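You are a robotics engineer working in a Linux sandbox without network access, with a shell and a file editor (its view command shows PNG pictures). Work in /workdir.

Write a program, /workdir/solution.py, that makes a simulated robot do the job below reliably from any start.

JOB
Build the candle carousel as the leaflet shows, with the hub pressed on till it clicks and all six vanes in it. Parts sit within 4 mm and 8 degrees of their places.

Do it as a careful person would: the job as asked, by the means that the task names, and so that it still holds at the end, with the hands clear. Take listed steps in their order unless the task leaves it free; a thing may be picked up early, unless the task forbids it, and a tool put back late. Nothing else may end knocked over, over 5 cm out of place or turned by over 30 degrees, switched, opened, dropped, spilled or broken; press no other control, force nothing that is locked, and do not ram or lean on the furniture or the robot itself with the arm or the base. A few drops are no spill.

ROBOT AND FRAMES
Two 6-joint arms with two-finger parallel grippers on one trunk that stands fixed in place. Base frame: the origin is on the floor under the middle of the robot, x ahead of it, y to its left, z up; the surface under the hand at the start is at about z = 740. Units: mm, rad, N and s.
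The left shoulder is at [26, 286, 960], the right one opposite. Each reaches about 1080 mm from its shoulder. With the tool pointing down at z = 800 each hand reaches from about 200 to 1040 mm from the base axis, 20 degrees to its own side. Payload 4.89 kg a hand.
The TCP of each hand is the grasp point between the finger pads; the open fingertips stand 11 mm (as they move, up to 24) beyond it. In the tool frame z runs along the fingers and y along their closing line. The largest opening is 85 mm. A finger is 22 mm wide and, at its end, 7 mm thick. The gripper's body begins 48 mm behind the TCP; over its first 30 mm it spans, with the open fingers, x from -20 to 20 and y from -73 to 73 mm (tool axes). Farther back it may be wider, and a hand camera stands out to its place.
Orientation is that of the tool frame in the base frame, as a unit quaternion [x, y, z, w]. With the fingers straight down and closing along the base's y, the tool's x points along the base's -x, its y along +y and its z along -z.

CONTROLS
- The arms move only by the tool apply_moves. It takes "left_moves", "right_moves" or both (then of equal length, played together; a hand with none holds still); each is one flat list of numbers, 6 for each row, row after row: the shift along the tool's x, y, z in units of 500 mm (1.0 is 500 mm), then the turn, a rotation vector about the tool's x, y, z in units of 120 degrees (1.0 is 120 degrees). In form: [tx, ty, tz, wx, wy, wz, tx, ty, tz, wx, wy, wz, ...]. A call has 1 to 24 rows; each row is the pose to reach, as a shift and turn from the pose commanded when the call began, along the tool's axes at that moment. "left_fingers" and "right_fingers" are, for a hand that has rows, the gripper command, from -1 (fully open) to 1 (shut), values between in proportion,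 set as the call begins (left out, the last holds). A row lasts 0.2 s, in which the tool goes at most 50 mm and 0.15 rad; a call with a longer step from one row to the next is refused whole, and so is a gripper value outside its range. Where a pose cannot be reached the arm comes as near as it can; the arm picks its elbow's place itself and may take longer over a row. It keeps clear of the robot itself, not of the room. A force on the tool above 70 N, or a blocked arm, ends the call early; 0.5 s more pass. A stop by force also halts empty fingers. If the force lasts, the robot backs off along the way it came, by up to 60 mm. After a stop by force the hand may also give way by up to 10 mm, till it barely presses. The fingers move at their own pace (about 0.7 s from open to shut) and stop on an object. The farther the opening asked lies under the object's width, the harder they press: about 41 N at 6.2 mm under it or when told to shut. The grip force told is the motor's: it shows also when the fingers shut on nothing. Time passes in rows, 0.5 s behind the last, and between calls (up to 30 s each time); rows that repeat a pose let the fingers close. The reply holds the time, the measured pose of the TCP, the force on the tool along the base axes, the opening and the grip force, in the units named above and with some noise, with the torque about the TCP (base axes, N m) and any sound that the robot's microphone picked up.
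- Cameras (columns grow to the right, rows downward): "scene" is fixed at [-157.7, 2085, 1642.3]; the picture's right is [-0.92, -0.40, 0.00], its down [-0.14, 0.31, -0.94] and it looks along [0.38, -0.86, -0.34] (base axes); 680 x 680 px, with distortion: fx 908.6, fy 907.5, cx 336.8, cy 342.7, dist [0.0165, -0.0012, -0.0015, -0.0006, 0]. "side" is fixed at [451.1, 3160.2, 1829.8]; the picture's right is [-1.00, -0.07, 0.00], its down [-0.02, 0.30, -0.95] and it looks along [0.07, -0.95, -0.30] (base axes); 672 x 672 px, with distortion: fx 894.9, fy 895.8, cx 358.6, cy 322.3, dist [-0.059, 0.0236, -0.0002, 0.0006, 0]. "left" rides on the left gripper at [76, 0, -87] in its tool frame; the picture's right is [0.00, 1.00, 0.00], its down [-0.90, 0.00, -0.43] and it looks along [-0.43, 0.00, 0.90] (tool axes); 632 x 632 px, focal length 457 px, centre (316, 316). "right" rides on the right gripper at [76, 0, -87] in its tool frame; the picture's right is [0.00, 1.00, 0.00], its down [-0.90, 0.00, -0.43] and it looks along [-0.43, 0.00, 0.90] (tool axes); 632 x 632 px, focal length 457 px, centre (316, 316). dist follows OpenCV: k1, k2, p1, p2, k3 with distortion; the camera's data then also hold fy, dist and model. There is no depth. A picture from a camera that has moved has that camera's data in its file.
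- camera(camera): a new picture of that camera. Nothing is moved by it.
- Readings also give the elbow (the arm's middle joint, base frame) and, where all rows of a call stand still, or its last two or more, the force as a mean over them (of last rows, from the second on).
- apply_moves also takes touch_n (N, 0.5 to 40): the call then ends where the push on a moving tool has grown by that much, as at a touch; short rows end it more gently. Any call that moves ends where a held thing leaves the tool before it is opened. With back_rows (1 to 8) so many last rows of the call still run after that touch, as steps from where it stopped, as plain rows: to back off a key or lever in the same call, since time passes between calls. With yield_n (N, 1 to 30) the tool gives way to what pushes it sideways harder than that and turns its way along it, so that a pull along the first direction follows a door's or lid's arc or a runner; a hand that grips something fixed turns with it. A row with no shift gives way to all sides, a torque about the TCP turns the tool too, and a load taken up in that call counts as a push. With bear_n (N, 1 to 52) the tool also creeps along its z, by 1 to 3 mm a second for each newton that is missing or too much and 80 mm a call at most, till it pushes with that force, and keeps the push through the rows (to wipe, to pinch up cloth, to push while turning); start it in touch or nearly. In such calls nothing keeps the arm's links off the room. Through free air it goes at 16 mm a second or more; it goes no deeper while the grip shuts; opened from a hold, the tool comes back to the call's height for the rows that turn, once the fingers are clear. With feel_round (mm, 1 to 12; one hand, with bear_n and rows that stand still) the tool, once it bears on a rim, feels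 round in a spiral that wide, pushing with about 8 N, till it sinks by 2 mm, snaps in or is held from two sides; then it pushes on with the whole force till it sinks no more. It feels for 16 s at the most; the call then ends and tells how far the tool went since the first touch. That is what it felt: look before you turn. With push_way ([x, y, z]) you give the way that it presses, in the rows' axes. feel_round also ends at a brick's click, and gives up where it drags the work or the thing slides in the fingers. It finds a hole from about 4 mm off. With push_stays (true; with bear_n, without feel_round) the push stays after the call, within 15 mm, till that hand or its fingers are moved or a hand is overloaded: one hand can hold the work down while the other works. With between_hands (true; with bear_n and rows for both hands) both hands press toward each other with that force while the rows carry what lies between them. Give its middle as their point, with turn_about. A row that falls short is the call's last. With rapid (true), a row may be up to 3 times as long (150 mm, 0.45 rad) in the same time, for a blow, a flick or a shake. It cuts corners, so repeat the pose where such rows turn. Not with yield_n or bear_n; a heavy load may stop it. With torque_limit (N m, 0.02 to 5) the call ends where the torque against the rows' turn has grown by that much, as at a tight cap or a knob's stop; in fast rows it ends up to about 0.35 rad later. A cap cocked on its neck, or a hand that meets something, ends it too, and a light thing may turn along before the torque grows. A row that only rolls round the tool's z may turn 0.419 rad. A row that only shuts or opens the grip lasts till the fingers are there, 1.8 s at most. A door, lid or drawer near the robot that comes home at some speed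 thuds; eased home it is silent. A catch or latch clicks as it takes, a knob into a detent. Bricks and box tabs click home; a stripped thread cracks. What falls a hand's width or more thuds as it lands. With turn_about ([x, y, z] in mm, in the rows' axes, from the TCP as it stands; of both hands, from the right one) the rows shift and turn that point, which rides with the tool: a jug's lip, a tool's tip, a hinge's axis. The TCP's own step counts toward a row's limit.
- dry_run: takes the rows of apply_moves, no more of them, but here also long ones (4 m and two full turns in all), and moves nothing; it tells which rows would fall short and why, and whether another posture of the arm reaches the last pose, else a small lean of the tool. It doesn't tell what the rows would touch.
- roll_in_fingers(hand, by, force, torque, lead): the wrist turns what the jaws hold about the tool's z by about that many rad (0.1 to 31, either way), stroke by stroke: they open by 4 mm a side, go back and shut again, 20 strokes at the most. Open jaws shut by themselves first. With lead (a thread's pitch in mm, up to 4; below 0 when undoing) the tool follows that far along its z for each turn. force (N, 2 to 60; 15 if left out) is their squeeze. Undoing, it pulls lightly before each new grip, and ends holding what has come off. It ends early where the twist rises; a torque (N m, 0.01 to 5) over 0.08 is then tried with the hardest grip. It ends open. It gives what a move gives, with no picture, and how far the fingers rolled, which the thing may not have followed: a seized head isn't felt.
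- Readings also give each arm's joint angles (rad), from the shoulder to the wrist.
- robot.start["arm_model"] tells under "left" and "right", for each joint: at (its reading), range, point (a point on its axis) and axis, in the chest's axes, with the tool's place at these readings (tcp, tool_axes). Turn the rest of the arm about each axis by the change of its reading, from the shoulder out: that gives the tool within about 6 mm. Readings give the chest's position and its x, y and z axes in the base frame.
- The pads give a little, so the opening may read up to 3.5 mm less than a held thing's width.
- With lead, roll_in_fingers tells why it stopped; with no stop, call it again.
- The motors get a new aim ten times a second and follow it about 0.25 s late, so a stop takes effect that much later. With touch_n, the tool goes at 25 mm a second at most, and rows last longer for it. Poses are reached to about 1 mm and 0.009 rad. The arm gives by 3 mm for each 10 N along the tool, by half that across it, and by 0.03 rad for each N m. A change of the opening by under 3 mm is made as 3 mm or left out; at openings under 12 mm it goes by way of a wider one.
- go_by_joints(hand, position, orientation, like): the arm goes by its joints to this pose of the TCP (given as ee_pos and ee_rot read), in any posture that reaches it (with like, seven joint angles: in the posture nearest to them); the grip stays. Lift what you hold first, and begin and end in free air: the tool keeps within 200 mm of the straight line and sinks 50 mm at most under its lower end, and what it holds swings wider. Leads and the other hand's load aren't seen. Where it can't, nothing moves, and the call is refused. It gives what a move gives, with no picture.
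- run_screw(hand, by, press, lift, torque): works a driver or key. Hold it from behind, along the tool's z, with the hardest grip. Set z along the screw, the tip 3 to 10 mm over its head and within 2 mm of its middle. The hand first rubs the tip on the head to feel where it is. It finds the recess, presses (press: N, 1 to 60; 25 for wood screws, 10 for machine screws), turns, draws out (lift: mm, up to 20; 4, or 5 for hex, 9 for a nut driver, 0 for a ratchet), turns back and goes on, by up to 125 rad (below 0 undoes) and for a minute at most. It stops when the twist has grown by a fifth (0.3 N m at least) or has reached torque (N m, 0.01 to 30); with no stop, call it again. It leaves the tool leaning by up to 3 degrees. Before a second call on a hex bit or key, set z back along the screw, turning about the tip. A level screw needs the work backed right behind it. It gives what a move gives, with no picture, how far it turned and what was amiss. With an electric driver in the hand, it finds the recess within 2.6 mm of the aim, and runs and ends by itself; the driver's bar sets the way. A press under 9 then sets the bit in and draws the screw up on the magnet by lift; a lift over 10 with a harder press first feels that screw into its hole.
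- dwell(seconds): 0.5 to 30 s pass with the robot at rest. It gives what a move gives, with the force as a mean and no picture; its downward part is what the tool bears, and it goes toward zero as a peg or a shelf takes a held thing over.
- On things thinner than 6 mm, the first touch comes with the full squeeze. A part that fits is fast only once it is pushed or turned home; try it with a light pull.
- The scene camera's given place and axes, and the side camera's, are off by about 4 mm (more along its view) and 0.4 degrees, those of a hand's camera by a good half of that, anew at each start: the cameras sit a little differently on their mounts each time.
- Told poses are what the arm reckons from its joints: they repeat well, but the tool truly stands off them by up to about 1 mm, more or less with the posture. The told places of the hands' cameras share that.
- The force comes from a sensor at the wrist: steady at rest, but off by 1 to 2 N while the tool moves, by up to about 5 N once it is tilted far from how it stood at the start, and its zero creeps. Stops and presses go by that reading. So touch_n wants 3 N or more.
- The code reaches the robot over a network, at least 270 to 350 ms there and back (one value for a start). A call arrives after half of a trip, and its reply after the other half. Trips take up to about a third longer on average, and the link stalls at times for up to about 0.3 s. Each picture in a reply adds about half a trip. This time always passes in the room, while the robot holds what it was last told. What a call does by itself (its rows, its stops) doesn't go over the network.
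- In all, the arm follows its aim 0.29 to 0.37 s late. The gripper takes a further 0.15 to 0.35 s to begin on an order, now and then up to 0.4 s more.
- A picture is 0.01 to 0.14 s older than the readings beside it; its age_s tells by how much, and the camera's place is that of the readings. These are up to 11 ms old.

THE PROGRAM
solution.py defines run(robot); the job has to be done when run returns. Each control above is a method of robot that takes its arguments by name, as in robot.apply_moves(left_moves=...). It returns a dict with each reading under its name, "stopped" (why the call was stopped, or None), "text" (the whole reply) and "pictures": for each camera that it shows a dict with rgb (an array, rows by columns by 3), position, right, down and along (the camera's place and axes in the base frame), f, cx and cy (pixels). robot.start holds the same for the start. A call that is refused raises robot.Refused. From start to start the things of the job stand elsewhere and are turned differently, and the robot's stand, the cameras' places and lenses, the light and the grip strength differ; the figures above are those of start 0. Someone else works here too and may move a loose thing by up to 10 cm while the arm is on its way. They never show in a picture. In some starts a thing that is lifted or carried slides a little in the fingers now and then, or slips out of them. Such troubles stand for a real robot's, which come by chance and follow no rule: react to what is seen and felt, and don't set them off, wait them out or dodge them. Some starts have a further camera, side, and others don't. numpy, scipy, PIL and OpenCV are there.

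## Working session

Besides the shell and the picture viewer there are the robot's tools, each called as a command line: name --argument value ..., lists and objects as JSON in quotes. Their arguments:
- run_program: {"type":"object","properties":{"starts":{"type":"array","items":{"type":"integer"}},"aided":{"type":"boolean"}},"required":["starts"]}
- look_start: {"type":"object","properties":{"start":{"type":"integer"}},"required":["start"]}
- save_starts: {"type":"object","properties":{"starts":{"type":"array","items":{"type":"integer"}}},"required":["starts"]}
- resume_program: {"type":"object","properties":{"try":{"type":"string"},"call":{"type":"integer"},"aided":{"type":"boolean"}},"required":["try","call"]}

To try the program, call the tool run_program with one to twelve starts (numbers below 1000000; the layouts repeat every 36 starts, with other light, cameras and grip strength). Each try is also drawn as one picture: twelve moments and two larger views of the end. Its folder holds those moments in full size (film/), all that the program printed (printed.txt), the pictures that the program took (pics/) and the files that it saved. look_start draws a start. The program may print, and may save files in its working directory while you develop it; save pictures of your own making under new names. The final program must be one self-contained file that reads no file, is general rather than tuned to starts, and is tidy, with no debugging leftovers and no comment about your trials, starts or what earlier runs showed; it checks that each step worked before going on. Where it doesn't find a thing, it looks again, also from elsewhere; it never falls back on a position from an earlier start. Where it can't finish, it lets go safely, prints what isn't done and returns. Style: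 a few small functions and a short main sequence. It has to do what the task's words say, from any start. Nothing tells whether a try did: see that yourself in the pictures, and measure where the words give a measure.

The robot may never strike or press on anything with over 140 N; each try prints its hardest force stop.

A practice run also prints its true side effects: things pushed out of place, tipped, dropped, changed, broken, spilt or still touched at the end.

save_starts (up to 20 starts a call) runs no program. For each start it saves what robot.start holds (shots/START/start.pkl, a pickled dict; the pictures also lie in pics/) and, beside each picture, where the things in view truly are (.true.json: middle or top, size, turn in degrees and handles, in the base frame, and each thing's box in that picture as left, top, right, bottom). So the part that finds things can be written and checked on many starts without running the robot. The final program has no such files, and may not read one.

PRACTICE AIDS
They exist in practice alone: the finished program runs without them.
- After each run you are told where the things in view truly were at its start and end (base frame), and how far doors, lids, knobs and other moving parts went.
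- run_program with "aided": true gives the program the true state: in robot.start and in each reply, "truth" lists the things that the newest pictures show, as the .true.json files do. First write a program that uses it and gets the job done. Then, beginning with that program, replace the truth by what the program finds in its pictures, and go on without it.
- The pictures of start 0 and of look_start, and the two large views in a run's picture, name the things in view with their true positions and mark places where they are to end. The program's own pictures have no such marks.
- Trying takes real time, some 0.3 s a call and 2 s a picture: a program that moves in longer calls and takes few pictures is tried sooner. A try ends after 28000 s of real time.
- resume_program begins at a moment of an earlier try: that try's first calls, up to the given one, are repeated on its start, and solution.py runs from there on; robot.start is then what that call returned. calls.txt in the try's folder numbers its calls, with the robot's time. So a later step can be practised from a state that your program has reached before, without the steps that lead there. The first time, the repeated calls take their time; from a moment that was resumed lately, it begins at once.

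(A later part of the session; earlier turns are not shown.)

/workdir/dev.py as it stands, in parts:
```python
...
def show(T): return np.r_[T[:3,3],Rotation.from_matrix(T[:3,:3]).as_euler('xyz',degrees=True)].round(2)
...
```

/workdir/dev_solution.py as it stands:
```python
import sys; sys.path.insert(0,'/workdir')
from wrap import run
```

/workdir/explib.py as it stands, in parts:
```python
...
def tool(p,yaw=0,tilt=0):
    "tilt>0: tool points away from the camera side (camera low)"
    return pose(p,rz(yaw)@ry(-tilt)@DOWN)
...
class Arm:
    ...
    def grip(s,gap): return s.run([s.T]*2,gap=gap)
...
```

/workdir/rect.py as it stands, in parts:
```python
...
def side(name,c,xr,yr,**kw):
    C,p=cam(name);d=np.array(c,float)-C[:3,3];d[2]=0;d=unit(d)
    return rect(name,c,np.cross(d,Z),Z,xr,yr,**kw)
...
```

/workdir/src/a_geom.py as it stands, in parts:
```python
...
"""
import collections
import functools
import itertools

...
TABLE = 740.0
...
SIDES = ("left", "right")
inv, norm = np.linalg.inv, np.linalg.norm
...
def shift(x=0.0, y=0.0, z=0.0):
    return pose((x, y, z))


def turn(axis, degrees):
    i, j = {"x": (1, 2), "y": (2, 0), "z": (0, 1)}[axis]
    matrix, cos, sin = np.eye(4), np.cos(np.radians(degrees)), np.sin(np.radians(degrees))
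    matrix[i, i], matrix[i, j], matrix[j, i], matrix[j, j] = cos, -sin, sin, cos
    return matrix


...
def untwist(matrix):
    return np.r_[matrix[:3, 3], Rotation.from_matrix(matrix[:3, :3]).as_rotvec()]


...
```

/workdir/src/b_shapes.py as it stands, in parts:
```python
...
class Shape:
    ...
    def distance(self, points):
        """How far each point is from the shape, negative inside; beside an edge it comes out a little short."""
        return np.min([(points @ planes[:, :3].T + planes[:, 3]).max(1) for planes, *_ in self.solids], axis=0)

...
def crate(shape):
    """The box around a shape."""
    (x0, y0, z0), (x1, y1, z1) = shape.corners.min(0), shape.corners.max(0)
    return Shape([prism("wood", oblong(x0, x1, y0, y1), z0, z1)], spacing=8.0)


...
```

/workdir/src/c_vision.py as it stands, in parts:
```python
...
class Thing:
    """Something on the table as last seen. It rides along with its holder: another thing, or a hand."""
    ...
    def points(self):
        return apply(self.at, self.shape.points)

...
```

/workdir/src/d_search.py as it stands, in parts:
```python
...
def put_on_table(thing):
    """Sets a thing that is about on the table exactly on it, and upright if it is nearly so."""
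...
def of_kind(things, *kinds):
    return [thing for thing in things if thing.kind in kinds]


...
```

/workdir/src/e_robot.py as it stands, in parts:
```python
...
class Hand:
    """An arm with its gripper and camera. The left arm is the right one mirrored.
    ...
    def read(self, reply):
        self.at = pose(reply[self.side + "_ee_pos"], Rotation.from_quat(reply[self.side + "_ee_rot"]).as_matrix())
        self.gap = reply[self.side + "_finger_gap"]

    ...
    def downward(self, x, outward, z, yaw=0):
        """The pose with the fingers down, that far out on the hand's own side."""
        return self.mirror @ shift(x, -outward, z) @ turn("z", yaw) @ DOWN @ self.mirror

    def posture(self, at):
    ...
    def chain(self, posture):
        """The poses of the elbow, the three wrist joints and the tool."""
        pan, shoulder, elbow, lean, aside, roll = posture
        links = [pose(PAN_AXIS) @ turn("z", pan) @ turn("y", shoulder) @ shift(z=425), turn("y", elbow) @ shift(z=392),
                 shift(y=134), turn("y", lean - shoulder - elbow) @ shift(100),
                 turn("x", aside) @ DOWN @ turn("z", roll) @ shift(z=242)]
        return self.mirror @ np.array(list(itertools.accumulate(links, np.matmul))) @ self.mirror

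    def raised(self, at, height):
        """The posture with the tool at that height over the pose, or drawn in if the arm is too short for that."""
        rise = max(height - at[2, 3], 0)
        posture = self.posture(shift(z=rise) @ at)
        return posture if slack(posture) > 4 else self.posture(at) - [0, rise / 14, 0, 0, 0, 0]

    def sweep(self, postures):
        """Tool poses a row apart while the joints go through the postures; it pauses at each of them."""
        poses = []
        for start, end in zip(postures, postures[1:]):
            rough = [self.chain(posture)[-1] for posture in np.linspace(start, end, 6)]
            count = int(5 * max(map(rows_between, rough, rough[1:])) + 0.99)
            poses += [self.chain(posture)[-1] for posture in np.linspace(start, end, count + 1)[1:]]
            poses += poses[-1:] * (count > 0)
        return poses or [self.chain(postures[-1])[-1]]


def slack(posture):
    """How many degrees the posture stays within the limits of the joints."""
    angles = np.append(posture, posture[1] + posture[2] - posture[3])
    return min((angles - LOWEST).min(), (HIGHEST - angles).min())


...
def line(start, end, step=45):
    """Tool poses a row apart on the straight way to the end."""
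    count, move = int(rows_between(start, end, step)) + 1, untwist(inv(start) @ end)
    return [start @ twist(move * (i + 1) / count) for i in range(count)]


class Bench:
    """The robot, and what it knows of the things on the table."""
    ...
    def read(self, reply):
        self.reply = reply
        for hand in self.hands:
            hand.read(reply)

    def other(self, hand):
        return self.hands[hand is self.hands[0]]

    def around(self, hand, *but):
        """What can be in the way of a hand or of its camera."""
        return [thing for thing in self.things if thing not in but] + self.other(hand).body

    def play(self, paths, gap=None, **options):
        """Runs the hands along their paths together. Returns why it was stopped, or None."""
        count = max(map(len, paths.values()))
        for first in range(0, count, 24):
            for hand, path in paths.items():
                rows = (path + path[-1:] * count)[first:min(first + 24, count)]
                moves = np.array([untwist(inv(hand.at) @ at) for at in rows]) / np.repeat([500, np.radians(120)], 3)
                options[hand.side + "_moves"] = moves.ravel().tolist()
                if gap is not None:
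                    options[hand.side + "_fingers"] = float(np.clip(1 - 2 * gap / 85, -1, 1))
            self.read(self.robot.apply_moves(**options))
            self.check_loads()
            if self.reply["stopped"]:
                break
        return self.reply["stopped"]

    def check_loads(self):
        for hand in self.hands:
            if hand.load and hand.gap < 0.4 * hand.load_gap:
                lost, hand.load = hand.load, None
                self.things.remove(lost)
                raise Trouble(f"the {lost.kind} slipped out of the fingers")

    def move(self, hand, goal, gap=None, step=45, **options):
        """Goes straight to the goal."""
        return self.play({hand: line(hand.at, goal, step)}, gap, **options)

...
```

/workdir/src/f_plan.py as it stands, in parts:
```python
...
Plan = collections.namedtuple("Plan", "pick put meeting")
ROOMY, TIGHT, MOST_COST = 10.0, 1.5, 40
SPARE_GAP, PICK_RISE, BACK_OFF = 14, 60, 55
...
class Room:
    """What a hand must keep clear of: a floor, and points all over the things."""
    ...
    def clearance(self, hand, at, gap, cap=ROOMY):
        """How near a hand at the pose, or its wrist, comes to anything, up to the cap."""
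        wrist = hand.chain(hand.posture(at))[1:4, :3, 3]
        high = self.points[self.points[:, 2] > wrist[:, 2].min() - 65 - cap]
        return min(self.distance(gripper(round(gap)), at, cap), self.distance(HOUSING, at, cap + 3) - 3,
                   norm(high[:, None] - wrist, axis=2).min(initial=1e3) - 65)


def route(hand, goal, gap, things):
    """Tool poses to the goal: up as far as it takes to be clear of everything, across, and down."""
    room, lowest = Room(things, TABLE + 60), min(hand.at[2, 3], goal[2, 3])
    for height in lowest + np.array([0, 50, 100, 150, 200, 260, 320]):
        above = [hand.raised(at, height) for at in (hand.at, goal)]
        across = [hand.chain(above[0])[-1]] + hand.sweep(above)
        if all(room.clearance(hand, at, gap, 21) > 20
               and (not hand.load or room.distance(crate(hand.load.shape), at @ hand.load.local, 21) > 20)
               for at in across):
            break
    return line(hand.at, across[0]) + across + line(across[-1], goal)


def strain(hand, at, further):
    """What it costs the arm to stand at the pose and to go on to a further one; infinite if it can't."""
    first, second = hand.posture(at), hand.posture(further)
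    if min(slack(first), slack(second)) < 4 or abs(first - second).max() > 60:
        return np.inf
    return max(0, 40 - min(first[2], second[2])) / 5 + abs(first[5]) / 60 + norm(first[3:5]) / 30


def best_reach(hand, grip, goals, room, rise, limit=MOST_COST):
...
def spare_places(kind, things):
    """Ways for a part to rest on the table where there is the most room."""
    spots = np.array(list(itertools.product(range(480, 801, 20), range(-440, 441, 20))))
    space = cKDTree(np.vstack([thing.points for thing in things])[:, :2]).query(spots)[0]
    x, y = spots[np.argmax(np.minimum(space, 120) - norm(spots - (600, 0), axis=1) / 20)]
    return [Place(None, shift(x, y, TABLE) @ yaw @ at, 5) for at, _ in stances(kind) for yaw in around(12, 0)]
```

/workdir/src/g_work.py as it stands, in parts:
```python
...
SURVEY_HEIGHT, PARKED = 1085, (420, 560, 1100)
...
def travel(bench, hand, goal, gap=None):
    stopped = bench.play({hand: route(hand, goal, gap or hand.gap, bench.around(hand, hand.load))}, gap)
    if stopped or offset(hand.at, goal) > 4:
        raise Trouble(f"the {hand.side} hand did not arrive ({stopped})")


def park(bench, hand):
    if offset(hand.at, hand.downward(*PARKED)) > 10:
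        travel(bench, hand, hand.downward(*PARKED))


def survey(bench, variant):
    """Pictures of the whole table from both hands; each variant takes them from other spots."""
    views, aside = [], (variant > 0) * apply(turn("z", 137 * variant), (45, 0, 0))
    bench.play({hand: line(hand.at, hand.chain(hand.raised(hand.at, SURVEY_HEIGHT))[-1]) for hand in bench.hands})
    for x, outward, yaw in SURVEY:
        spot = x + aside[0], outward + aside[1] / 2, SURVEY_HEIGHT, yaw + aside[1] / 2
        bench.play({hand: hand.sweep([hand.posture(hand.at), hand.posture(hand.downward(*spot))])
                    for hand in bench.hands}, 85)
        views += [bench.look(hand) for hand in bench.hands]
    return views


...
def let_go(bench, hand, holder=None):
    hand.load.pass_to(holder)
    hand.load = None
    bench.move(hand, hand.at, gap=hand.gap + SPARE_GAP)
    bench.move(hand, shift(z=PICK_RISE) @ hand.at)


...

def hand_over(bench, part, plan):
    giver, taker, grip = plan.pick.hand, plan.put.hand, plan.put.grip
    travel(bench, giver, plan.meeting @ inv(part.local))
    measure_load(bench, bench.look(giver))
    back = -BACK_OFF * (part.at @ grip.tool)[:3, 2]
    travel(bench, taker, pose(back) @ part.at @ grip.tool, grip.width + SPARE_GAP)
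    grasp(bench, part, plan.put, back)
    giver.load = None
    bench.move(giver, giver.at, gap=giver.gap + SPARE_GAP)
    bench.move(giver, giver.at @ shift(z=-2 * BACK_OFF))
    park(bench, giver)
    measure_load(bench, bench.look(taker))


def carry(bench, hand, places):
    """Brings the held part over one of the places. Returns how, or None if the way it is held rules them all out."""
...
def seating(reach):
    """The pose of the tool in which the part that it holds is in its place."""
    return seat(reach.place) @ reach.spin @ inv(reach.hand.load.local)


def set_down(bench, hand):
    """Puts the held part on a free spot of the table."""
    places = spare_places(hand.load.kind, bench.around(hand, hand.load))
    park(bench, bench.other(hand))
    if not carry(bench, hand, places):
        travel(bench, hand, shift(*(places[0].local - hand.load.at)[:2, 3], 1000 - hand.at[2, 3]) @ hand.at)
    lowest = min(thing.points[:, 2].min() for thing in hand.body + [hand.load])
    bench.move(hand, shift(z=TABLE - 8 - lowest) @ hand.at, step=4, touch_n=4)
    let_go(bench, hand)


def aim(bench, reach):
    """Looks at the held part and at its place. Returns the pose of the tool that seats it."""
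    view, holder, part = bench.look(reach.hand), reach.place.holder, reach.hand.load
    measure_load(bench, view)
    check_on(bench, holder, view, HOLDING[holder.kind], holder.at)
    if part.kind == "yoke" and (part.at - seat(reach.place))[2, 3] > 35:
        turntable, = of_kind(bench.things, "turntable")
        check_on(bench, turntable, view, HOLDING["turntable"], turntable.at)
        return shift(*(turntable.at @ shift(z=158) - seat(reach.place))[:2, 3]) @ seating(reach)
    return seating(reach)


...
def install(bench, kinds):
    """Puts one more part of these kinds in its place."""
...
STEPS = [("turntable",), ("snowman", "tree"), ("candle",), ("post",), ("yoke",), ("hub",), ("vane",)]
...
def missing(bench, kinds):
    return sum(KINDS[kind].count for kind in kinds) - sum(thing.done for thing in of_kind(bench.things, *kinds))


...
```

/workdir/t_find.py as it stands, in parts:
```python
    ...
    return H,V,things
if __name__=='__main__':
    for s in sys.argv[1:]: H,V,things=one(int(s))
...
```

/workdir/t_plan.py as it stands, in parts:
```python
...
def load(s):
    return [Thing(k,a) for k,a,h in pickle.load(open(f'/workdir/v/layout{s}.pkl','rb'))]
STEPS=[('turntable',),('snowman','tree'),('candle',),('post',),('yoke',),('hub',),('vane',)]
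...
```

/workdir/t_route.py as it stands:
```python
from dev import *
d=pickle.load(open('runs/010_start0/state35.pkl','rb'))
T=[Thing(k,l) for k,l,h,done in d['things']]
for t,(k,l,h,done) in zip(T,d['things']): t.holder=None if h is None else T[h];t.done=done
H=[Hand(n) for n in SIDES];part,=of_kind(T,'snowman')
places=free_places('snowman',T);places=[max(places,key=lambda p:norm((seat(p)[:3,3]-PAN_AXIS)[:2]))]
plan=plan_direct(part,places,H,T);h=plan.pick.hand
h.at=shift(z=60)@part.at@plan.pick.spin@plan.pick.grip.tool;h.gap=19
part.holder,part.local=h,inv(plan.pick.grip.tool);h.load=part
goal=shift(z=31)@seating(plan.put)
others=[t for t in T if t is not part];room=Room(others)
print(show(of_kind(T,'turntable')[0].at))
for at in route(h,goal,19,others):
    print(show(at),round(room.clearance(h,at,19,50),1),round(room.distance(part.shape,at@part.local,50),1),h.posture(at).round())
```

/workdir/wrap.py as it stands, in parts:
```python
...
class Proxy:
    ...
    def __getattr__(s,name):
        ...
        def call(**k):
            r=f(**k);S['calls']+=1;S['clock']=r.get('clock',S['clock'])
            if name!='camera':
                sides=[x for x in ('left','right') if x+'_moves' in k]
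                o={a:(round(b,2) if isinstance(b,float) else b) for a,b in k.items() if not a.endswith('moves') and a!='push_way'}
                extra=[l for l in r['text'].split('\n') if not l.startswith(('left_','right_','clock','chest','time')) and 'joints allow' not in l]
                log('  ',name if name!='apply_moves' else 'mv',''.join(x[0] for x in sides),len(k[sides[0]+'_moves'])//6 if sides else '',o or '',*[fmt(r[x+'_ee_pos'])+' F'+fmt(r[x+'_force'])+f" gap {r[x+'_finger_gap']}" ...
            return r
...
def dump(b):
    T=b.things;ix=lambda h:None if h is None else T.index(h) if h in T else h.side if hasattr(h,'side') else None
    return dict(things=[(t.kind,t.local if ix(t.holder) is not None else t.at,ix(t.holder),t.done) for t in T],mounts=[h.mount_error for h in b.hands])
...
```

```bash
cd /workdir && grep -n "^\[7 " runs/011_start0/log.txt; python3 - <<'E'
import cv2,numpy as np
a=cv2.imread('runs/011_start0/film/05_94s.png');print(a.shape)
cv2.imwrite('v/m.png',cv2.resize(a[200:480,180:520],None,fx=3,fy=3,interpolation=cv2.INTER_CUBIC))
E
ls runs/011_start0/pics | head -70 | tr '\n' ' '; cat explib.py
```

```text
9:[7 94s]    mv r 22  (769.3 19.9 951.1) F(-1.9 -1.7 -3.7) gap 24.4 STOP stops so far: 1, the hardest at 84 N | stopped in row 22 (right hand): the force on the tool passed its limit at 84 N (the readings are from after the stop); the commanded pose is now the measured one
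10:[7 94s] TROUBLE the right hand did not arrive (stopped in row 22 (right hand): the force on the tool passed its limit at 84 N (the readings are from after the stop); the commanded pose is now the measured one)
(400, 640, 3)
043_right.json 043_right.png 047_right.json 047_right.png 052_right.json 052_right.png 065_left.json 065_left.png 066_right.json 066_right.png 068_left.json 068_left.png 069_right.json 069_right.png 072_left.json 072_left.png 073_right.json 073_right.png 075_left.json 075_left.png 076_right.json 076_right.png 079_left.json 079_left.png 080_right.json 080_right.png 082_left.json 082_left.png 083_right.json 083_right.png 087_left.json 087_left.png 092_left.json 092_left.png 096_left.json 096_left.png 098_left.json 098_left.png 104_left.json 104_left.png 109_right.json 109_right.png 114_right.json 114_right.png 116_right.json 116_right.png 119_right.json 119_right.png 124_right.json 124_right.png import numpy as np, pickle, os
from scipy.spatial.transform import Rotation as Rot
DOWN=np.diag([-1.,1,-1])
def rz(a): return Rot.from_euler('z',a,degrees=True).as_matrix()
def ry(a): return Rot.from_euler('y',a,degrees=True).as_matrix()
def rx(a): return Rot.from_euler('x',a,degrees=True).as_matrix()
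def pose(p=(0,0,0),R=np.eye(3)):
    T=np.eye(4);T[:3,:3]=R;T[:3,3]=p;return T
inv=np.linalg.inv
def unit(v): v=np.asarray(v,float); return v/np.linalg.norm(v)
MIR=np.diag([1.,-1,1,1]); B=np.array([60.,-420,960]); Z=np.array([0,0,1.])
LO=np.array([-2.9,-1.6,0.15,-1.1,0.2,-3.0]);HI=np.array([2.9,1.9,2.8,4.7,2.9,3.0])
def ik(side,T):
    if side=='left': T=MIR@T@MIR
    z=T[:3,2];C=T[:3,3]-242*z-B;rho=np.hypot(*C[:2])
    if rho<140: return None
    q0=np.arctan2(C[1],C[0])-np.arcsin(134/rho)
    u=np.array([np.cos(q0),np.sin(q0),0]);n=np.cross(Z,u)
    q5=np.arccos(z@n);a=np.arctan2(-z@u,-z[2]);w=np.cos(a)*u-np.sin(a)*Z
    W=C-100*w;r,h=W@u,W[2];c=(r*r+h*h-425**2-392**2)/(2*425*392)
    if abs(c)>1: return None
    q3=np.arccos(c);q1=np.arctan2(r,h)-np.arctan2(392*np.sin(q3),425+392*c)
    q6=np.arctan2(T[:3,1]@w,-T[:3,0]@w)
    q=np.array([q0,q1,q3,q1+q3-a,q5,q6])
    return q if (q>LO).all() and (q<HI).all() else None
def fk(side,q):
    u=np.array([np.cos(q[0]),np.sin(q[0]),0]);n=np.cross(Z,u);a=q[1]+q[2]-q[3]
    w=np.cos(a)*u-np.sin(a)*Z;za=np.sin(a)*u+np.cos(a)*Z
    z=-za*np.sin(q[4])+n*np.cos(q[4])
    W=B+425*(np.sin(q[1])*u+np.cos(q[1])*Z)+392*(np.sin(q[1]+q[2])*u+np.cos(q[1]+q[2])*Z)
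    x=-w*np.cos(q[5])+np.cross(z,-w)*np.sin(q[5])
    T=pose(W+134*n+100*w+242*z,np.c_[x,np.cross(z,x),z])
    return MIR@T@MIR if side=='left' else T
def tool(p,yaw=0,tilt=0):
    "tilt>0: tool points away from the camera side (camera low)"
    return pose(p,rz(yaw)@ry(-tilt)@DOWN)
def campose(pic): return pose(pic['position'],np.c_[pic['right'],pic['down'],pic['along']])
class Arm:
    def __init__(s,robot,name):
        s.r=robot;s.n=name;s.sync(robot.start)
        s.mount=inv(s.T)@campose(robot.start['pictures'][name]) if robot.start.get('pictures',{}).get(name) else None
    def sync(s,rep):
        s.r.last=rep;s.rep=rep;s.T=pose(rep[s.n+'_ee_pos'],Rot.from_quat(rep[s.n+'_ee_rot']).as_matrix())
        s.gap=rep[s.n+'_finger_gap'];s.F=np.array(rep[s.n+'_force'])
    def run(s,poses,gap=None,**kw):
        poses=list(poses)
        while poses:
            part,poses=poses[:20],poses[20:];rows=[]
            for P in part:
                D=inv(s.T)@P;rows+=list(D[:3,3]/500)+list(Rot.from_matrix(D[:3,:3]).as_rotvec()/np.radians(120))
            a={s.n+'_moves':[float(x) for x in rows]}
            if gap is not None: a[s.n+'_fingers']=float(np.clip(1-2*gap/85,-1,1))
            s.sync(s.r.apply_moves(**a,**kw))
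            if 'out of reach' in s.rep['text']: print('OUT OF REACH',s.rep['text'])
            if s.rep['stopped']: print('stopped:',s.rep['stopped']); break
        return s.rep
    def line(s,T,step=40,hold=1,**kw):
        D=inv(s.T)@T;w=Rot.from_matrix(D[:3,:3]).as_rotvec()
        n=max(1,int(np.ceil(max(np.linalg.norm(D[:3,3])/step,np.linalg.norm(w)/0.13))))
        return s.run([s.T@pose(D[:3,3]*i/n,Rot.from_rotvec(w*i/n).as_matrix()) for i in range(1,n+1)]+[T]*hold,**kw)
    def shift(s,d,**kw): return s.line(pose(d)@s.T,**kw)
    def jgo(s,T,**kw):
        q0=ik(s.n,s.T);q1=ik(s.n,T)
        if q1 is None: print('NO IK',s.n,T[:3,3]); return None
        n=1
        while True:
            P=[fk(s.n,q0+(q1-q0)*i/n) for i in range(n+1)]
            if all(np.linalg.norm(a[:3,3]-b[:3,3])<44 and Rot.from_matrix(a[:3,:3].T@b[:3,:3]).magnitude()<0.13 for a,b in zip(P,P[1:])): break
            n+=1
        return s.run(P[1:]+[T],**kw)
    def grip(s,gap): return s.run([s.T]*2,gap=gap)
    def view(s,target,dist,az,pitch,v=-0.2,roll=0):
        "tool pose from which the camera sees target; pitch: angle of the ray from straight down, az: its heading"
        d=rz(az)@ry(-pitch)@[0,0,-1.];right=rz(az)@[0,1.,0]
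        R=np.c_[right,np.cross(d,right),d]@rz(roll)@rx(np.degrees(np.arctan(v)))
        return pose(np.array(target)-dist*d,R)@inv(s.mount)
    def shot(s,tag,cam=None):
        rep=s.r.camera(camera=cam or s.n); rep['last']=s.r.last
        pickle.dump(rep,open(f'{tag}.pkl','wb'))
        return rep
def truth(robot,name): return [t for t in robot.start['truth'] if name in t['name']]
```

View /workdir/v/m.png

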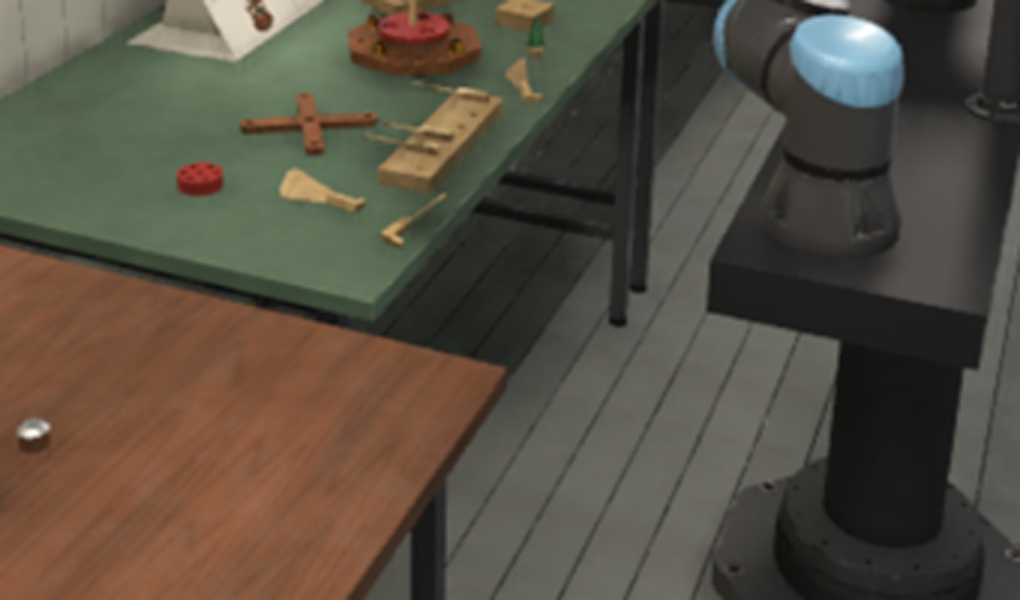

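```bash
cd /workdir && cat > solution.py <<'E'
exec(open('/workdir/dev.py').read())
def run(robot):
    b=Bench(robot);L,R=b.hands
    b.play({L:L.sweep([L.posture(L.at),L.posture(L.downward(420,560,1100))]),R:R.sweep([R.posture(R.at),R.posture(R.downward(800,300,1050))])})
    for x,y,z in [(860,-169,1015),(820,-50,1015),(784,26,1015),(784,26,1040),(784,26,1060),(784,26,1080),(784,26,1015),(784,26,970),(800,36,970),(815,46,970)]:
        g=shift(x,y,z)@turn('z',14)@DOWN
        b.move(R,g);t=b.reply['text']
        print((x,y,z),(R.at-g)[:3,3].round(1),R.posture(g).round(),np.degrees(b.reply['right_joint angles']).round(),round(b.reply['clock'],1),[l[:150] for l in t.split('\n') if 'reach' in l or 'short' in l])
    print(b.reply['text'])
E
```

```text
(no output)
```

run_program --starts '[0]'

```text
start 0: the program ran to its end; ended at 19 s after 11 calls; force stops 0; side effects: none; picture: runs/012_start0/film.png
truly, at the start (base frame, mm): carousel base middle [753.0, 7.0, 762.0], turned -106.0 degrees; carousel turntable middle [553.0, -218.0, 820.0], turned -154.0 degrees; wooden tree middle [582.0, -64.0, 772.0], turned -87.0 degrees; wooden tree middle [737.0, -420.0, 772.0], turned 161.0 degrees; wooden snowman middle [882.0, -416.0, 772.0], turned -96.0 degrees; turned post middle [899.0, -189.0, 819.0], turned -117.0 degrees; red candle middle [849.0, -163.0, 780.0], turned -117.0 degrees; turned post middle [873.0, -238.0, 819.0], turned -117.0 degrees; red candle middle [824.0, -212.0, 780.0], turned -117.0 degrees; turned post middle [848.0, -287.0, 819.0], turned -117.0 degrees; red candle middle [799.0, -261.0, 780.0], turned -117.0 degrees; turned post middle [823.0, -335.0, 819.0], turned -117.0 degrees; red candle middle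 [773.0, -310.0, 780.0], turned -117.0 degrees; cross yoke middle [776.0, 308.0, 746.0], turned -58.0 degrees; fan vane middle [527.0, 515.0, 751.0], turned -104.0 degrees; fan vane middle [618.0, 360.0, 765.0], turned 1.0 degrees
truly, at the end (base frame, mm): carousel base middle [753.0, 7.0, 762.0], turned -106.0 degrees; carousel turntable middle [553.0, -218.0, 820.0], turned -154.0 degrees; wooden tree middle [582.0, -64.0, 772.0], turned -87.0 degrees; wooden tree middle [737.0, -420.0, 772.0], turned 161.0 degrees; wooden snowman middle [882.0, -416.0, 772.0], turned -96.0 degrees; turned post middle [899.0, -189.0, 819.0], turned -117.0 degrees; red candle middle [849.0, -163.0, 780.0], turned -117.0 degrees; turned post middle [873.0, -238.0, 819.0], turned -117.0 degrees; red candle middle [824.0, -212.0, 780.0], turned -117.0 degrees; turned post middle [848.0, -287.0, 819.0], turned -117.0 degrees; red candle middle [799.0, -261.0, 780.0], turned -117.0 degrees; turned post middle [823.0, -335.0, 819.0], turned -117.0 degrees; red candle middle [773.0, -310.0, 780.0], turned -117.0 degrees; cross yoke middle [776.0, 308.0, 746.0], turned -58.0 degrees; fan vane middle [527.0, 515.0, 751.0], turned -104.0 degrees; fan vane middle [618.0, 360.0, 765.0], turned 1.0 degrees
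(860, -169, 1015) [ 0.  -1.   0.2] [ 8. 53. 32. -0.  0. -6.] [ 8. 52.  0. 32. 85. 90. -5.] 6.2 []
(820, -50, 1015) [-0.8  0.5  0.7] [17. 54. 28. -0. -0.  3.] [17. 55.  0. 28. 82. 90.  3.] 7.9 []
(784, 26, 1015) [ 1.  -1.3  0.1] [23. 56. 25. -0. -0.  9.] [23. 56.  0. 26. 82. 90.  8.] 9.2 []
(784, 26, 1040) [-0.4  0.   0.4] [23. 58. 18. -0. -0.  9.] [23. 58.  0. 18. 76. 90.  9.] 10.4 []
(784, 26, 1060) [-0.1  1.  -1. ] [23. 61.  8. -0. -0.  9.] [23. 62.  0.  7. 69. 90.  8.] 12.5 []
(784, 26, 1080) [ -0.7  -0.1 -11. ] [23. 64.  0. -0. -0.  9.] [23. 64.  0.  2. 66. 90.  9.] 13.7 ['right hand out of reach, approached as far as the arm can: row 1 (row 1: joint 3 at its end (1 is at the shoulder); short by 11.0 mm and 0.0 rad)']
(784, 26, 1015) [-1.1 -0.1  0.5] [23. 56. 25. -0. -0.  9.] [23. 56.  0. 25. 81. 90.  8.] 15.0 []
(784, 26, 970) [ 0.   0.1 -0.6] [23. 55. 34. -0. -0.  9.] [23. 55.  0. 34. 89. 90.  8.] 16.4 []
(800, 36, 970) [-0.1  0.3  0.2] [23. 60. 24. -0. -0.  9.] [23. 60.  0. 25. 85. 90.  9.] 17.5 []
(815, 46, 970) [ 0.5 -0.3  0. ] [23. 71.  2. -0. -0.  9.] [23. 70.  0.  5. 75. 90.  9.] 18.7 []
clock: 18.7
left_ee_pos: [420.0, 559.9, 1099.8]
left_ee_rot: [0.0, 1.0, 0.0, 0.0]
left_force: [0.9, 0.4, -0.6]
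left_wrist_torque: [-0.06, 0.12, -0.01]
left_finger_gap: 85.1
left_gripper_force: 0.1
left_joint angles: [-0.724, -0.309, 0.0, 1.939, 1.63, 1.571, -0.724]
left_elbow: [-32.0, 329.2, 1365.0]
right_ee_pos: [815.5, 45.7, 970.0]
right_ee_rot: [-0.125, 0.992, -0.002, 0.002]
right_force: [0.2, -0.4, -0.2]
right_wrist_torque: [0.05, 0.03, 0.03]
right_finger_gap: 85.1
right_gripper_force: 0.1
right_joint angles: [0.401, 1.218, 0.0, 0.08, 1.302, 1.576, 0.152]
right_elbow: [424.0, -256.9, 1107.2]
right joints allow a turn about the tool's z of: [2.793, -3.142]
chest position: [0.1, 0.0, 959.9]
chest axes: [[1.0, 0.0, -0.0002], [0.0, 1.0, -0.0001], [0.0002, 0.0001, 1.0]]
```

```bash
cd /workdir && cp dev_solution.py solution.py && cat >> t_route.py <<'E'
print('next height')
above=[h.raised(at,h.at[2,3]+200) for at in (h.at,goal)]
across=[h.chain(above[0])[-1]]+h.sweep(above)
P=line(h.at,across[0])+across+line(across[-1],goal);print(len(P))
for at in line(across[-1],goal,15): print(show(at)[:3],round(room.distance(part.shape,at@part.local,50),1))
E
python3 t_route.py | sed -n '/next/,$p'
```

```text
next height
22
[ 735.92    6.25 1030.74] 36.8
[ 740.26    8.06 1017.05] 23.2
[ 744.61    9.87 1003.35] 9.5
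[748.95  11.68 989.66] -4.2
[753.29  13.49 975.97] -6.7
[757.63  15.29 962.27] -5.4
[761.97  17.1  948.58] -3.9
[766.31  18.91 934.88] -1.4
[770.66  20.72 921.19] 2.5
[775.    22.53 907.49] 4.6
[779.34  24.34 893.8 ] 6.4
[783.68  26.14 880.1 ] 8.2
```

```bash
cd /workdir && python3 - <<'E'
p='src/e_robot.py';s=open(p).read()
old=s[s.index('    def raised('):s.index('    def sweep(')]
new='''    def climb(self, at, height, aside=0):
        """Two lists of tool poses that lead up to the height: straight while the arm reaches, then aside and drawn in."""
        rises = np.linspace(max(height - at[2, 3], 0), 0, 16)
        top = next((shift(z=z) @ at for z in rises if slack(self.posture(shift(z=z) @ at)) > 0), at)
        if top[2, 3] > height - 1:
            return line(at, top), [top]
        steps = [self.posture(top), [aside, 0, 0, 0, 0, 0], [0, (top[2, 3] - height) / 13, 0, 0, 0, 0]]
        return line(at, top), [top] + self.sweep(np.cumsum(steps, axis=0))

'''
s=s.replace(old,new)
s=s.replace('''            self.check_loads()
            if self.reply["stopped"]:
                break
        return self.reply["stopped"]
''','''            stopped = self.reply["stopped"]
            if stopped and "touch_n" not in options:
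                self.read(self.robot.dwell(seconds=1))
            self.check_loads()
            if stopped:
                return stopped
        return None
''')
open(p,'w').write(s)
p='src/f_plan.py';s=open(p).read()
old=s[s.index('def route('):s.index('def strain(')]
new='''def route(hand, goal, gap, things):
    """Tool poses to the goal: up as far as it takes to be clear of everything, across, and down."""
    room, routes = Room(things, TABLE + 40), []

    def margin(path):
        loads = [room.distance(crate(hand.load.shape), at @ hand.load.local, BERTH) for at in path if hand.load]
        return min(loads + [room.clearance(hand, at, gap, BERTH) for at in path])

    def climb(at, height):
        return max((hand.climb(at, height, aside) for aside in (0, -5, 5)), key=lambda way: margin(way[1][1:] or [at]))

    for height in min(hand.at[2, 3], goal[2, 3]) + np.array([0, 40, 80, 120, 150, 180, 220, 270, 330]):
        (up, out), (down, back) = climb(hand.at, height), climb(goal, height)
        across = out + hand.sweep([hand.posture(out[-1]), hand.posture(back[-1])]) + back[::-1]
        routes.append((margin(across), up + across + down[-2::-1] + [goal]))
        if routes[-1][0] > BERTH - 1:
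            break
    return max(routes, key=lambda each: each[0])[1]


'''
s=s.replace(old,new)
s=s.replace("ROOMY, TIGHT, MOST_COST = 10.0, 1.5, 40","BERTH, ROOMY, TIGHT, MOST_COST = 20.0, 10.0, 1.5, 40")
s=s.replace("range(480, 801, 20)","range(560, 801, 20)").replace("spots - (600, 0)","spots - (640, 0)")
open(p,'w').write(s)
p='src/g_work.py';s=open(p).read()
s=s.replace("bench.play({hand: line(hand.at, hand.chain(hand.raised(hand.at, SURVEY_HEIGHT))[-1]) for hand in bench.hands})","bench.play({hand: sum(hand.climb(hand.at, SURVEY_HEIGHT), []) for hand in bench.hands})")
old=s[s.index('def set_down('):s.index('def aim(')]
new='''def set_down(bench, hand):
    """Puts the held part on a free spot of the table."""
    places = spare_places(hand.load.kind, bench.around(hand, hand.load))
    park(bench, bench.other(hand))
    with contextlib.suppress(Trouble):
        measure_load(bench, bench.look(hand))
    if not carry(bench, hand, places):
        travel(bench, hand, shift(*(places[0].local - hand.load.at)[:2, 3], 950 - hand.at[2, 3]) @ hand.at)
    bench.move(hand, shift(z=TABLE - min(piece.points[:, 2].min() for piece in hand.body)) @ hand.at, touch_n=4)
    let_go(bench, hand)


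'''
s=s.replace(old,new)
open(p,'w').write(s)
p='src/a_geom.py';s=open(p).read()
s=s.replace("import collections\n","import collections\nimport contextlib\n")
open(p,'w').write(s)
E
cat > t_sim.py <<'E'
"""Offline kinematic run of the whole sequence: no vision, all moves succeed. Prints plans and tight spots on the routes."""
from dev import *
import sys
G=globals()
class Fake(Bench):
    def __init__(s,things):
        s.hands=[Hand(n) for n in SIDES];s.things=things;s.t=0;s.out=[]
        for h in s.hands: h.at=h.downward(720,480,1085,90);h.gap=85
    def play(s,paths,gap=None,**o):
        for h,p in paths.items():
            for a,b in zip([h.at]+p,p):
                m=untwist(inv(a)@b)
                if norm(m[:3])>49.9 or norm(m[3:])>.149: s.out.append(f'LONGROW{norm(m[:3]):.0f}/{norm(m[3:]):.2f}')
            if min(slack(h.posture(a)) for a in p)<-3: s.out.append(f'LIMIT{min(slack(h.posture(a)) for a in p):.0f}')
            if gap is not None: h.gap=min(gap,85) or s.width
            if s.travelling:
                room=Room(s.around(h,h.load));q=[x for a,b in zip([h.at]+p,p) for x in line(a,b,15)]
                c=min(room.clearance(h,a,h.gap) for a in q)
                l=min(room.distance(h.load.shape,a@h.load.local,10) for a in q) if h.load else 10
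                if min(c,l)<3: s.out.append(f'TIGHT({h.load.kind if h.load else "-"} {c:.0f} {l:.0f})')
            h.at=p[-1]
        s.t+=.2*len(p)+.9
        if o.get('step')==2.5 or o.get('touch_n')==4: pass
    def look(s,h): return h
    travelling=False
def wrapf(name,f):
    old=G[name];G[name]=lambda *a,**k:f(old,*a,**k)
def trav(old,b,*a):
    b.travelling=True;old(b,*a);b.travelling=False
wrapf('travel',trav)
def gr(old,b,part,reach,*a): b.width=reach.grip.width;return old(b,part,reach,*a)
wrapf('grasp',gr)
def check_on(*a): pass
def measure_load(*a): pass
def lower_in(b,reach,nudge):
    reach.hand.at=seating(reach);b.t+=8
    g=reach.grip;c=reach.cost
    if c>9 or reach.hand.load.kind=='vane': b.out.append(f"{reach.hand.load.kind[:2]}{reach.hand.side[0].upper()}{round(np.degrees(np.arctan2(g.tool[2,0],-g.tool[2,2])))}:{c:.0f}")
    return True
def ho(old,b,part,plan): b.out.append(f'H{plan.pick.grip.width}:{plan.pick.cost:.0f}>');old(b,part,plan)
wrapf('hand_over',ho)
def sd(old,b,hand):
    b.out.append('SETDOWN');places=spare_places(hand.load.kind,b.around(hand,hand.load));park(b,b.other(hand))
    r=carry(b,hand,places)
    if r: hand.at=seating(r)
    else: b.out.append('NOWAY');hand.at=shift(*(places[0].local-hand.load.at)[:2,3],0)@hand.at;hand.at=shift(z=TABLE-hand.load.points[:,2].min())@hand.at
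    let_go(b,hand)
wrapf('set_down',sd)
def load(s):
    T=[Thing(k,a) for k,a,h in pickle.load(open(f'/workdir/v/layout{s}.pkl','rb'))]
    for t in T: put_on_table(t)
    return T
if __name__=='__main__':
  for s in map(int,sys.argv[1:]):
    b=Fake(load(s));t0=time.time()
    try:
        for kinds in STEPS:
            for i in range(12):
                if missing(b,kinds): install(b,kinds)
        for h in b.hands: park(b,h)
    except Trouble as e: b.out.append(f'!!! {e} ({missing(b,kinds)} left)')
    pickle.dump([(t.kind,t.at,t.done) for t in b.things],open(f'v/end{s}.pkl','wb'))
    print(s,of_kind(b.things,'base')[0].at[:2,3].round(),f'{time.time()-t0:.0f}s cpu {b.t:.0f}s',' '.join(b.out),flush=True)
E
export OMP_NUM_THREADS=1 OPENBLAS_NUM_THREADS=1; python3 t_sim.py 0 1 2 & python3 t_sim.py 10 12 20; wait
```

```text
Traceback (most recent call last):
  File "/workdir/t_sim.py", line 59, in <module>
    if missing(b,kinds): install(b,kinds)
                         ~~~~~~~^^^^^^^^^
  File "<string>", line 1214, in install
  File "<string>", line 1109, in pick_up
  File "<string>", line 1082, in grasp
  File "<string>", line 1053, in check_on
AttributeError: 'Hand' object has no attribute 'hand'
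Traceback (most recent call last):
  File "/workdir/t_sim.py", line 59, in <module>
    if missing(b,kinds): install(b,kinds)
                         ~~~~~~~^^^^^^^^^
  File "<string>", line 1214, in install
  File "<string>", line 1109, in pick_up
  File "<string>", line 1082, in grasp
  File "<string>", line 1053, in check_on
AttributeError: 'Hand' object has no attribute 'hand'
```

```bash
cd /workdir && python3 - <<'E'
s=open('t_sim.py').read()
s=s.replace("G=globals()","import dev;G=vars(dev)").replace("def ho(old","G.update(check_on=check_on,measure_load=measure_load,lower_in=lower_in)\ndef ho(old").replace("if missing(b,kinds): install(b,kinds)","if missing(b,kinds): G['install'](b,kinds)")
open('t_sim.py','w').write(s)
E
export OMP_NUM_THREADS=1 OPENBLAS_NUM_THREADS=1; python3 t_sim.py 0 1 2 & python3 t_sim.py 10 12 20; wait
```

```text
10 [886.  29.] 12s cpu 116s !!! no way was found to fetch a candle (4 left)
0 [752.   7.] 18s cpu 543s H26:3> vaR-15:2 H26:3> vaL-15:3 H26:3> vaR0:2 vaL0:6 vaL0:6 !!! no way was found to fetch a vane (1 left)
12 [750.  -9.] 23s cpu 515s H26:2> vaR0:1 H26:3> vaL-15:3 vaR0:2 vaL0:6 vaL0:7 !!! no way was found to fetch a vane (1 left)
1 [817. -21.] 18s cpu 586s H26:3> vaR-15:2 H26:5> vaL-15:3 H26:8> vaL-15:4 H26:3> vaR-15:5 vaL-15:7 vaL-15:11
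2 [751.  23.] 14s cpu 547s H26:5> vaR-15:2 H26:2> vaL0:2 H26:2> vaR-15:5 vaL0:2 vaL0:6 vaL0:6
20 [845.  -2.] 18s cpu 511s H26:2> vaR-15:1 H26:3> vaL-15:4 vaL15:6 vaL-15:8 !!! no way was found to fetch a vane (2 left)
```

```bash
cd /workdir && echo '{"troubles":2}' > opt.json && sed -i "s/if not l.startswith(('left_','right_','clock','chest','time'))/if not l.startswith(('left_','right_','clock','chest','time','stops so far'))/" wrap.py
```

```text
(no output)
```

run_program --starts '[1,2,3,4]'

```text
start 1: the program ran to its end; ended at 483 s after 256 calls; force stops 0; side effects: cc yoke is still touched; picture: runs/013_start1/film.png
truly, at the start (base frame, mm): carousel base middle [817.0, -23.0, 762.0], turned 169.0 degrees; carousel turntable middle [717.0, -259.0, 820.0], turned 95.0 degrees; wooden tree middle [834.0, -195.0, 772.0], turned -61.0 degrees; wooden tree middle [693.0, -369.0, 772.0], turned 75.0 degrees; wooden snowman middle [674.0, -425.0, 772.0], turned 30.0 degrees; turned post middle [890.0, -292.0, 819.0], turned -95.0 degrees; red candle middle [834.0, -287.0, 780.0], turned -95.0 degrees; turned post middle [885.0, -347.0, 819.0], turned -95.0 degrees; red candle middle [829.0, -342.0, 780.0], turned -95.0 degrees; turned post middle [879.0, -402.0, 819.0], turned -95.0 degrees; red candle middle [824.0, -396.0, 780.0], turned -95.0 degrees; turned post middle [874.0, -456.0, 819.0], turned -95.0 degrees; red candle middle [818.0, -451.0, 780.0], turned -95.0 degrees; cross yoke middle [838.0, 265.0, 746.0], turned -2.0 degrees; fan vane middle [669.0, 345.0, 765.0], turned 0.0 degrees; fan vane middle [687.0, 475.0, 751.0], turned 53.0 degrees
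truly, at the end (base frame, mm): carousel base middle [817.0, -23.0, 762.0], turned 169.0 degrees; carousel turntable middle [817.0, -22.0, 843.0], turned 124.0 degrees; wooden tree middle [819.0, -58.0, 816.0], turned 7.0 degrees; wooden tree middle [785.0, -6.0, 816.0], turned 80.0 degrees; wooden snowman middle [847.0, -2.0, 817.0], turned 94.0 degrees; turned post middle [751.0, -67.0, 825.0], turned -72.0 degrees; red candle middle [739.0, -7.0, 804.0], turned -26.0 degrees; turned post middle [772.0, 43.0, 825.0], turned -72.0 degrees; red candle middle [802.0, -101.0, 804.0], turned -55.0 degrees; turned post middle [862.0, -89.0, 825.0], turned -73.0 degrees; red candle middle [832.0, 56.0, 804.0], turned -116.0 degrees; turned post middle [883.0, 22.0, 825.0], turned -56.0 degrees; red candle middle [895.0, -38.0, 804.0], turned -11.0 degrees; cross yoke middle [463.0, 560.0, 1095.0], turned 0.0 degrees; fan vane middle [669.0, 345.0, 765.0], turned 0.0 degrees; fan vane middle [687.0, 475.0, 751.0], turned 53.0 degrees
the turntable is not where it was
row 16 steps farther than a row can; nothing moved
row 15 steps farther than a row can; nothing moved
row 16 steps farther than a row can; nothing moved
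row 15 steps farther than a row can; nothing moved
row 16 steps farther than a row can; nothing moved
row 16 steps farther than a row can; nothing moved
row 16 steps farther than a row can; nothing moved
done 12 real 1691

start 2: the program ran to its end; ended at 620 s after 320 calls; force stops 0; side effects: cc yoke is still touched; picture: runs/013_start2/film.png
truly, at the start (base frame, mm): carousel base middle [751.0, 22.0, 762.0], turned -89.0 degrees; carousel turntable middle [625.0, -228.0, 835.0], turned 118.0 degrees; wooden tree middle [690.0, -455.0, 772.0], turned 9.0 degrees; wooden tree middle [683.0, -352.0, 772.0], turned 1.0 degrees; wooden snowman middle [581.0, -105.0, 772.0], turned 0.0 degrees; turned post middle [903.0, -157.0, 819.0], turned -101.0 degrees; red candle middle [848.0, -147.0, 780.0], turned -101.0 degrees; turned post middle [893.0, -211.0, 819.0], turned -101.0 degrees; red candle middle [838.0, -201.0, 780.0], turned -101.0 degrees; turned post middle [883.0, -265.0, 819.0], turned -101.0 degrees; red candle middle [828.0, -255.0, 780.0], turned -101.0 degrees; turned post middle [872.0, -319.0, 819.0], turned -101.0 degrees; red candle middle [817.0, -309.0, 780.0], turned -101.0 degrees; cross yoke middle [773.0, 283.0, 746.0], turned -72.0 degrees; fan vane middle [636.0, 432.0, 765.0], turned -3.0 degrees; fan vane middle [634.0, 386.0, 765.0], turned -3.0 degrees
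truly, at the end (base frame, mm): carousel base middle [751.0, 22.0, 762.0], turned -90.0 degrees; carousel turntable middle [750.0, 23.0, 843.0], turned 151.0 degrees; wooden tree middle [769.0, -8.0, 816.0], turned 99.0 degrees; wooden tree middle [715.0, 22.0, 816.0], turned 16.0 degrees; wooden snowman middle [768.0, 54.0, 817.0], turned 32.0 degrees; turned post middle [694.0, -35.0, 825.0], turned -92.0 degrees; red candle middle [671.0, 22.0, 804.0], turned -16.0 degrees; turned post middle [694.0, 78.0, 825.0], turned -73.0 degrees; red candle middle [751.0, -57.0, 804.0], turned -89.0 degrees; turned post middle [807.0, -34.0, 825.0], turned -89.0 degrees; red candle middle [750.0, 102.0, 804.0], turned -134.0 degrees; turned post middle [806.0, 79.0, 825.0], turned -75.0 degrees; red candle middle [830.0, 23.0, 804.0], turned -103.0 degrees; cross yoke middle [750.0, 22.0, 960.0], turned -135.0 degrees; fan vane middle [636.0, 432.0, 765.0], turned -3.0 degrees; fan vane middle [634.0, 386.0, 765.0], turned -3.0 degrees
the tree slipped out of the fingers
the turntable is not where it was
TROUBLE the turntable is not where it was
done 12 real 2125

start 3: the program ran to its end; ended at 286 s after 141 calls; force stops 0; side effects: none; picture: runs/013_start3/film.png
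truly, at the start (base frame, mm): carousel base middle [689.0, 22.0, 762.0], turned -88.0 degrees; carousel turntable middle [456.0, -34.0, 827.0], turned -145.0 degrees; wooden tree middle [492.0, -345.0, 772.0], turned -65.0 degrees; wooden tree middle [559.0, -360.0, 772.0], turned -124.0 degrees; wooden snowman middle [557.0, -264.0, 772.0], turned -128.0 degrees; turned post middle [717.0, -169.0, 819.0], turned -72.0 degrees; red candle middle [663.0, -186.0, 780.0], turned -72.0 degrees; turned post middle [733.0, -221.0, 819.0], turned -72.0 degrees; red candle middle [680.0, -238.0, 780.0], turned -72.0 degrees; turned post middle [750.0, -274.0, 819.0], turned -72.0 degrees; red candle middle [696.0, -291.0, 780.0], turned -72.0 degrees; turned post middle [766.0, -326.0, 819.0], turned -72.0 degrees; red candle middle [713.0, -343.0, 780.0], turned -72.0 degrees; cross yoke middle [695.0, 280.0, 746.0], turned -45.0 degrees; fan vane middle [697.0, 552.0, 751.0], turned -42.0 degrees; fan vane middle [512.0, 555.0, 751.0], turned 53.0 degrees
truly, at the end (base frame, mm): carousel base middle [689.0, 22.0, 762.0], turned -88.0 degrees; carousel turntable middle [689.0, 22.0, 843.0], turned -132.0 degrees; wooden tree middle [723.0, 33.0, 816.0], turned -102.0 degrees; wooden tree middle [663.0, 46.0, 816.0], turned -120.0 degrees; wooden snowman middle [783.0, 62.0, 777.0], turned 58.0 degrees; turned post middle [717.0, -169.0, 819.0], turned -72.0 degrees; red candle middle [663.0, -186.0, 780.0], turned -72.0 degrees; turned post middle [733.0, -221.0, 819.0], turned -72.0 degrees; red candle middle [680.0, -238.0, 780.0], turned -72.0 degrees; turned post middle [750.0, -274.0, 819.0], turned -72.0 degrees; red candle middle [696.0, -291.0, 780.0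], turned -72.0 degrees; turned post middle [766.0, -326.0, 819.0], turned -72.0 degrees; red candle middle [713.0, -343.0, 780.0], turned -72.0 degrees; cross yoke middle [695.0, 280.0, 746.0], turned -45.0 degrees; fan vane middle [697.0, 552.0, 751.0], turned -42.0 degrees; fan vane middle [512.0, 555.0, 751.0], turned 53.0 degrees
the snowman does not sit in its place
the snowman is not where it was
TROUBLE no way was found to fetch a tree
done 3 real 864

start 4: the program ran to its end; ended at 568 s after 290 calls; force stops 0; side effects: none; picture: runs/013_start4/film.png
truly, at the start (base frame, mm): carousel base middle [770.0, 113.0, 762.0], turned -91.0 degrees; carousel turntable middle [575.0, -148.0, 835.0], turned -128.0 degrees; wooden tree middle [609.0, -338.0, 772.0], turned 129.0 degrees; wooden tree middle [830.0, -31.0, 772.0], turned -51.0 degrees; wooden snowman middle [694.0, -28.0, 772.0], turned 154.0 degrees; turned post middle [752.0, -123.0, 819.0], turned -71.0 degrees; red candle middle [699.0, -142.0, 780.0], turned -71.0 degrees; turned post middle [770.0, -175.0, 819.0], turned -71.0 degrees; red candle middle [717.0, -193.0, 780.0], turned -71.0 degrees; turned post middle [788.0, -227.0, 819.0], turned -71.0 degrees; red candle middle [736.0, -245.0, 780.0], turned -71.0 degrees; turned post middle [807.0, -279.0, 819.0], turned -71.0 degrees; red candle middle [754.0, -297.0, 780.0], turned -71.0 degrees; cross yoke middle [810.0, 376.0, 746.0], turned 174.0 degrees; fan vane middle [619.0, 495.0, 765.0], turned 0.0 degrees; fan vane middle [619.0, 449.0, 765.0], turned 0.0 degrees
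truly, at the end (base frame, mm): carousel base middle [770.0, 113.0, 762.0], turned -91.0 degrees; carousel turntable middle [769.0, 113.0, 843.0], turned -111.0 degrees; wooden tree middle [736.0, 127.0, 816.0], turned 176.0 degrees; wooden tree middle [775.0, 79.0, 816.0], turned -12.0 degrees; wooden snowman middle [798.0, 136.0, 816.0], turned -148.0 degrees; turned post middle [712.0, 57.0, 825.0], turned -47.0 degrees; red candle middle [689.0, 115.0, 804.0], turned -62.0 degrees; turned post middle [714.0, 170.0, 825.0], turned -48.0 degrees; red candle middle [768.0, 33.0, 804.0], turned -31.0 degrees; turned post middle [825.0, 56.0, 825.0], turned -54.0 degrees; red candle middle [771.0, 193.0, 804.0], turned -79.0 degrees; turned post middle [827.0, 169.0, 825.0], turned -59.0 degrees; cross yoke middle [769.0, 114.0, 889.0], turned 134.0 degrees; fan vane middle [619.0, 495.0, 765.0], turned 0.0 degrees; fan vane middle [619.0, 449.0, 765.0], turned 0.0 degrees; fan vane middle [619.0, 403.0, 765.0], turned 0.0 degrees
the tree slipped out of the fingers
the hub is not where it was
TROUBLE no way was found to fetch a hub
done 13 real 1897
```

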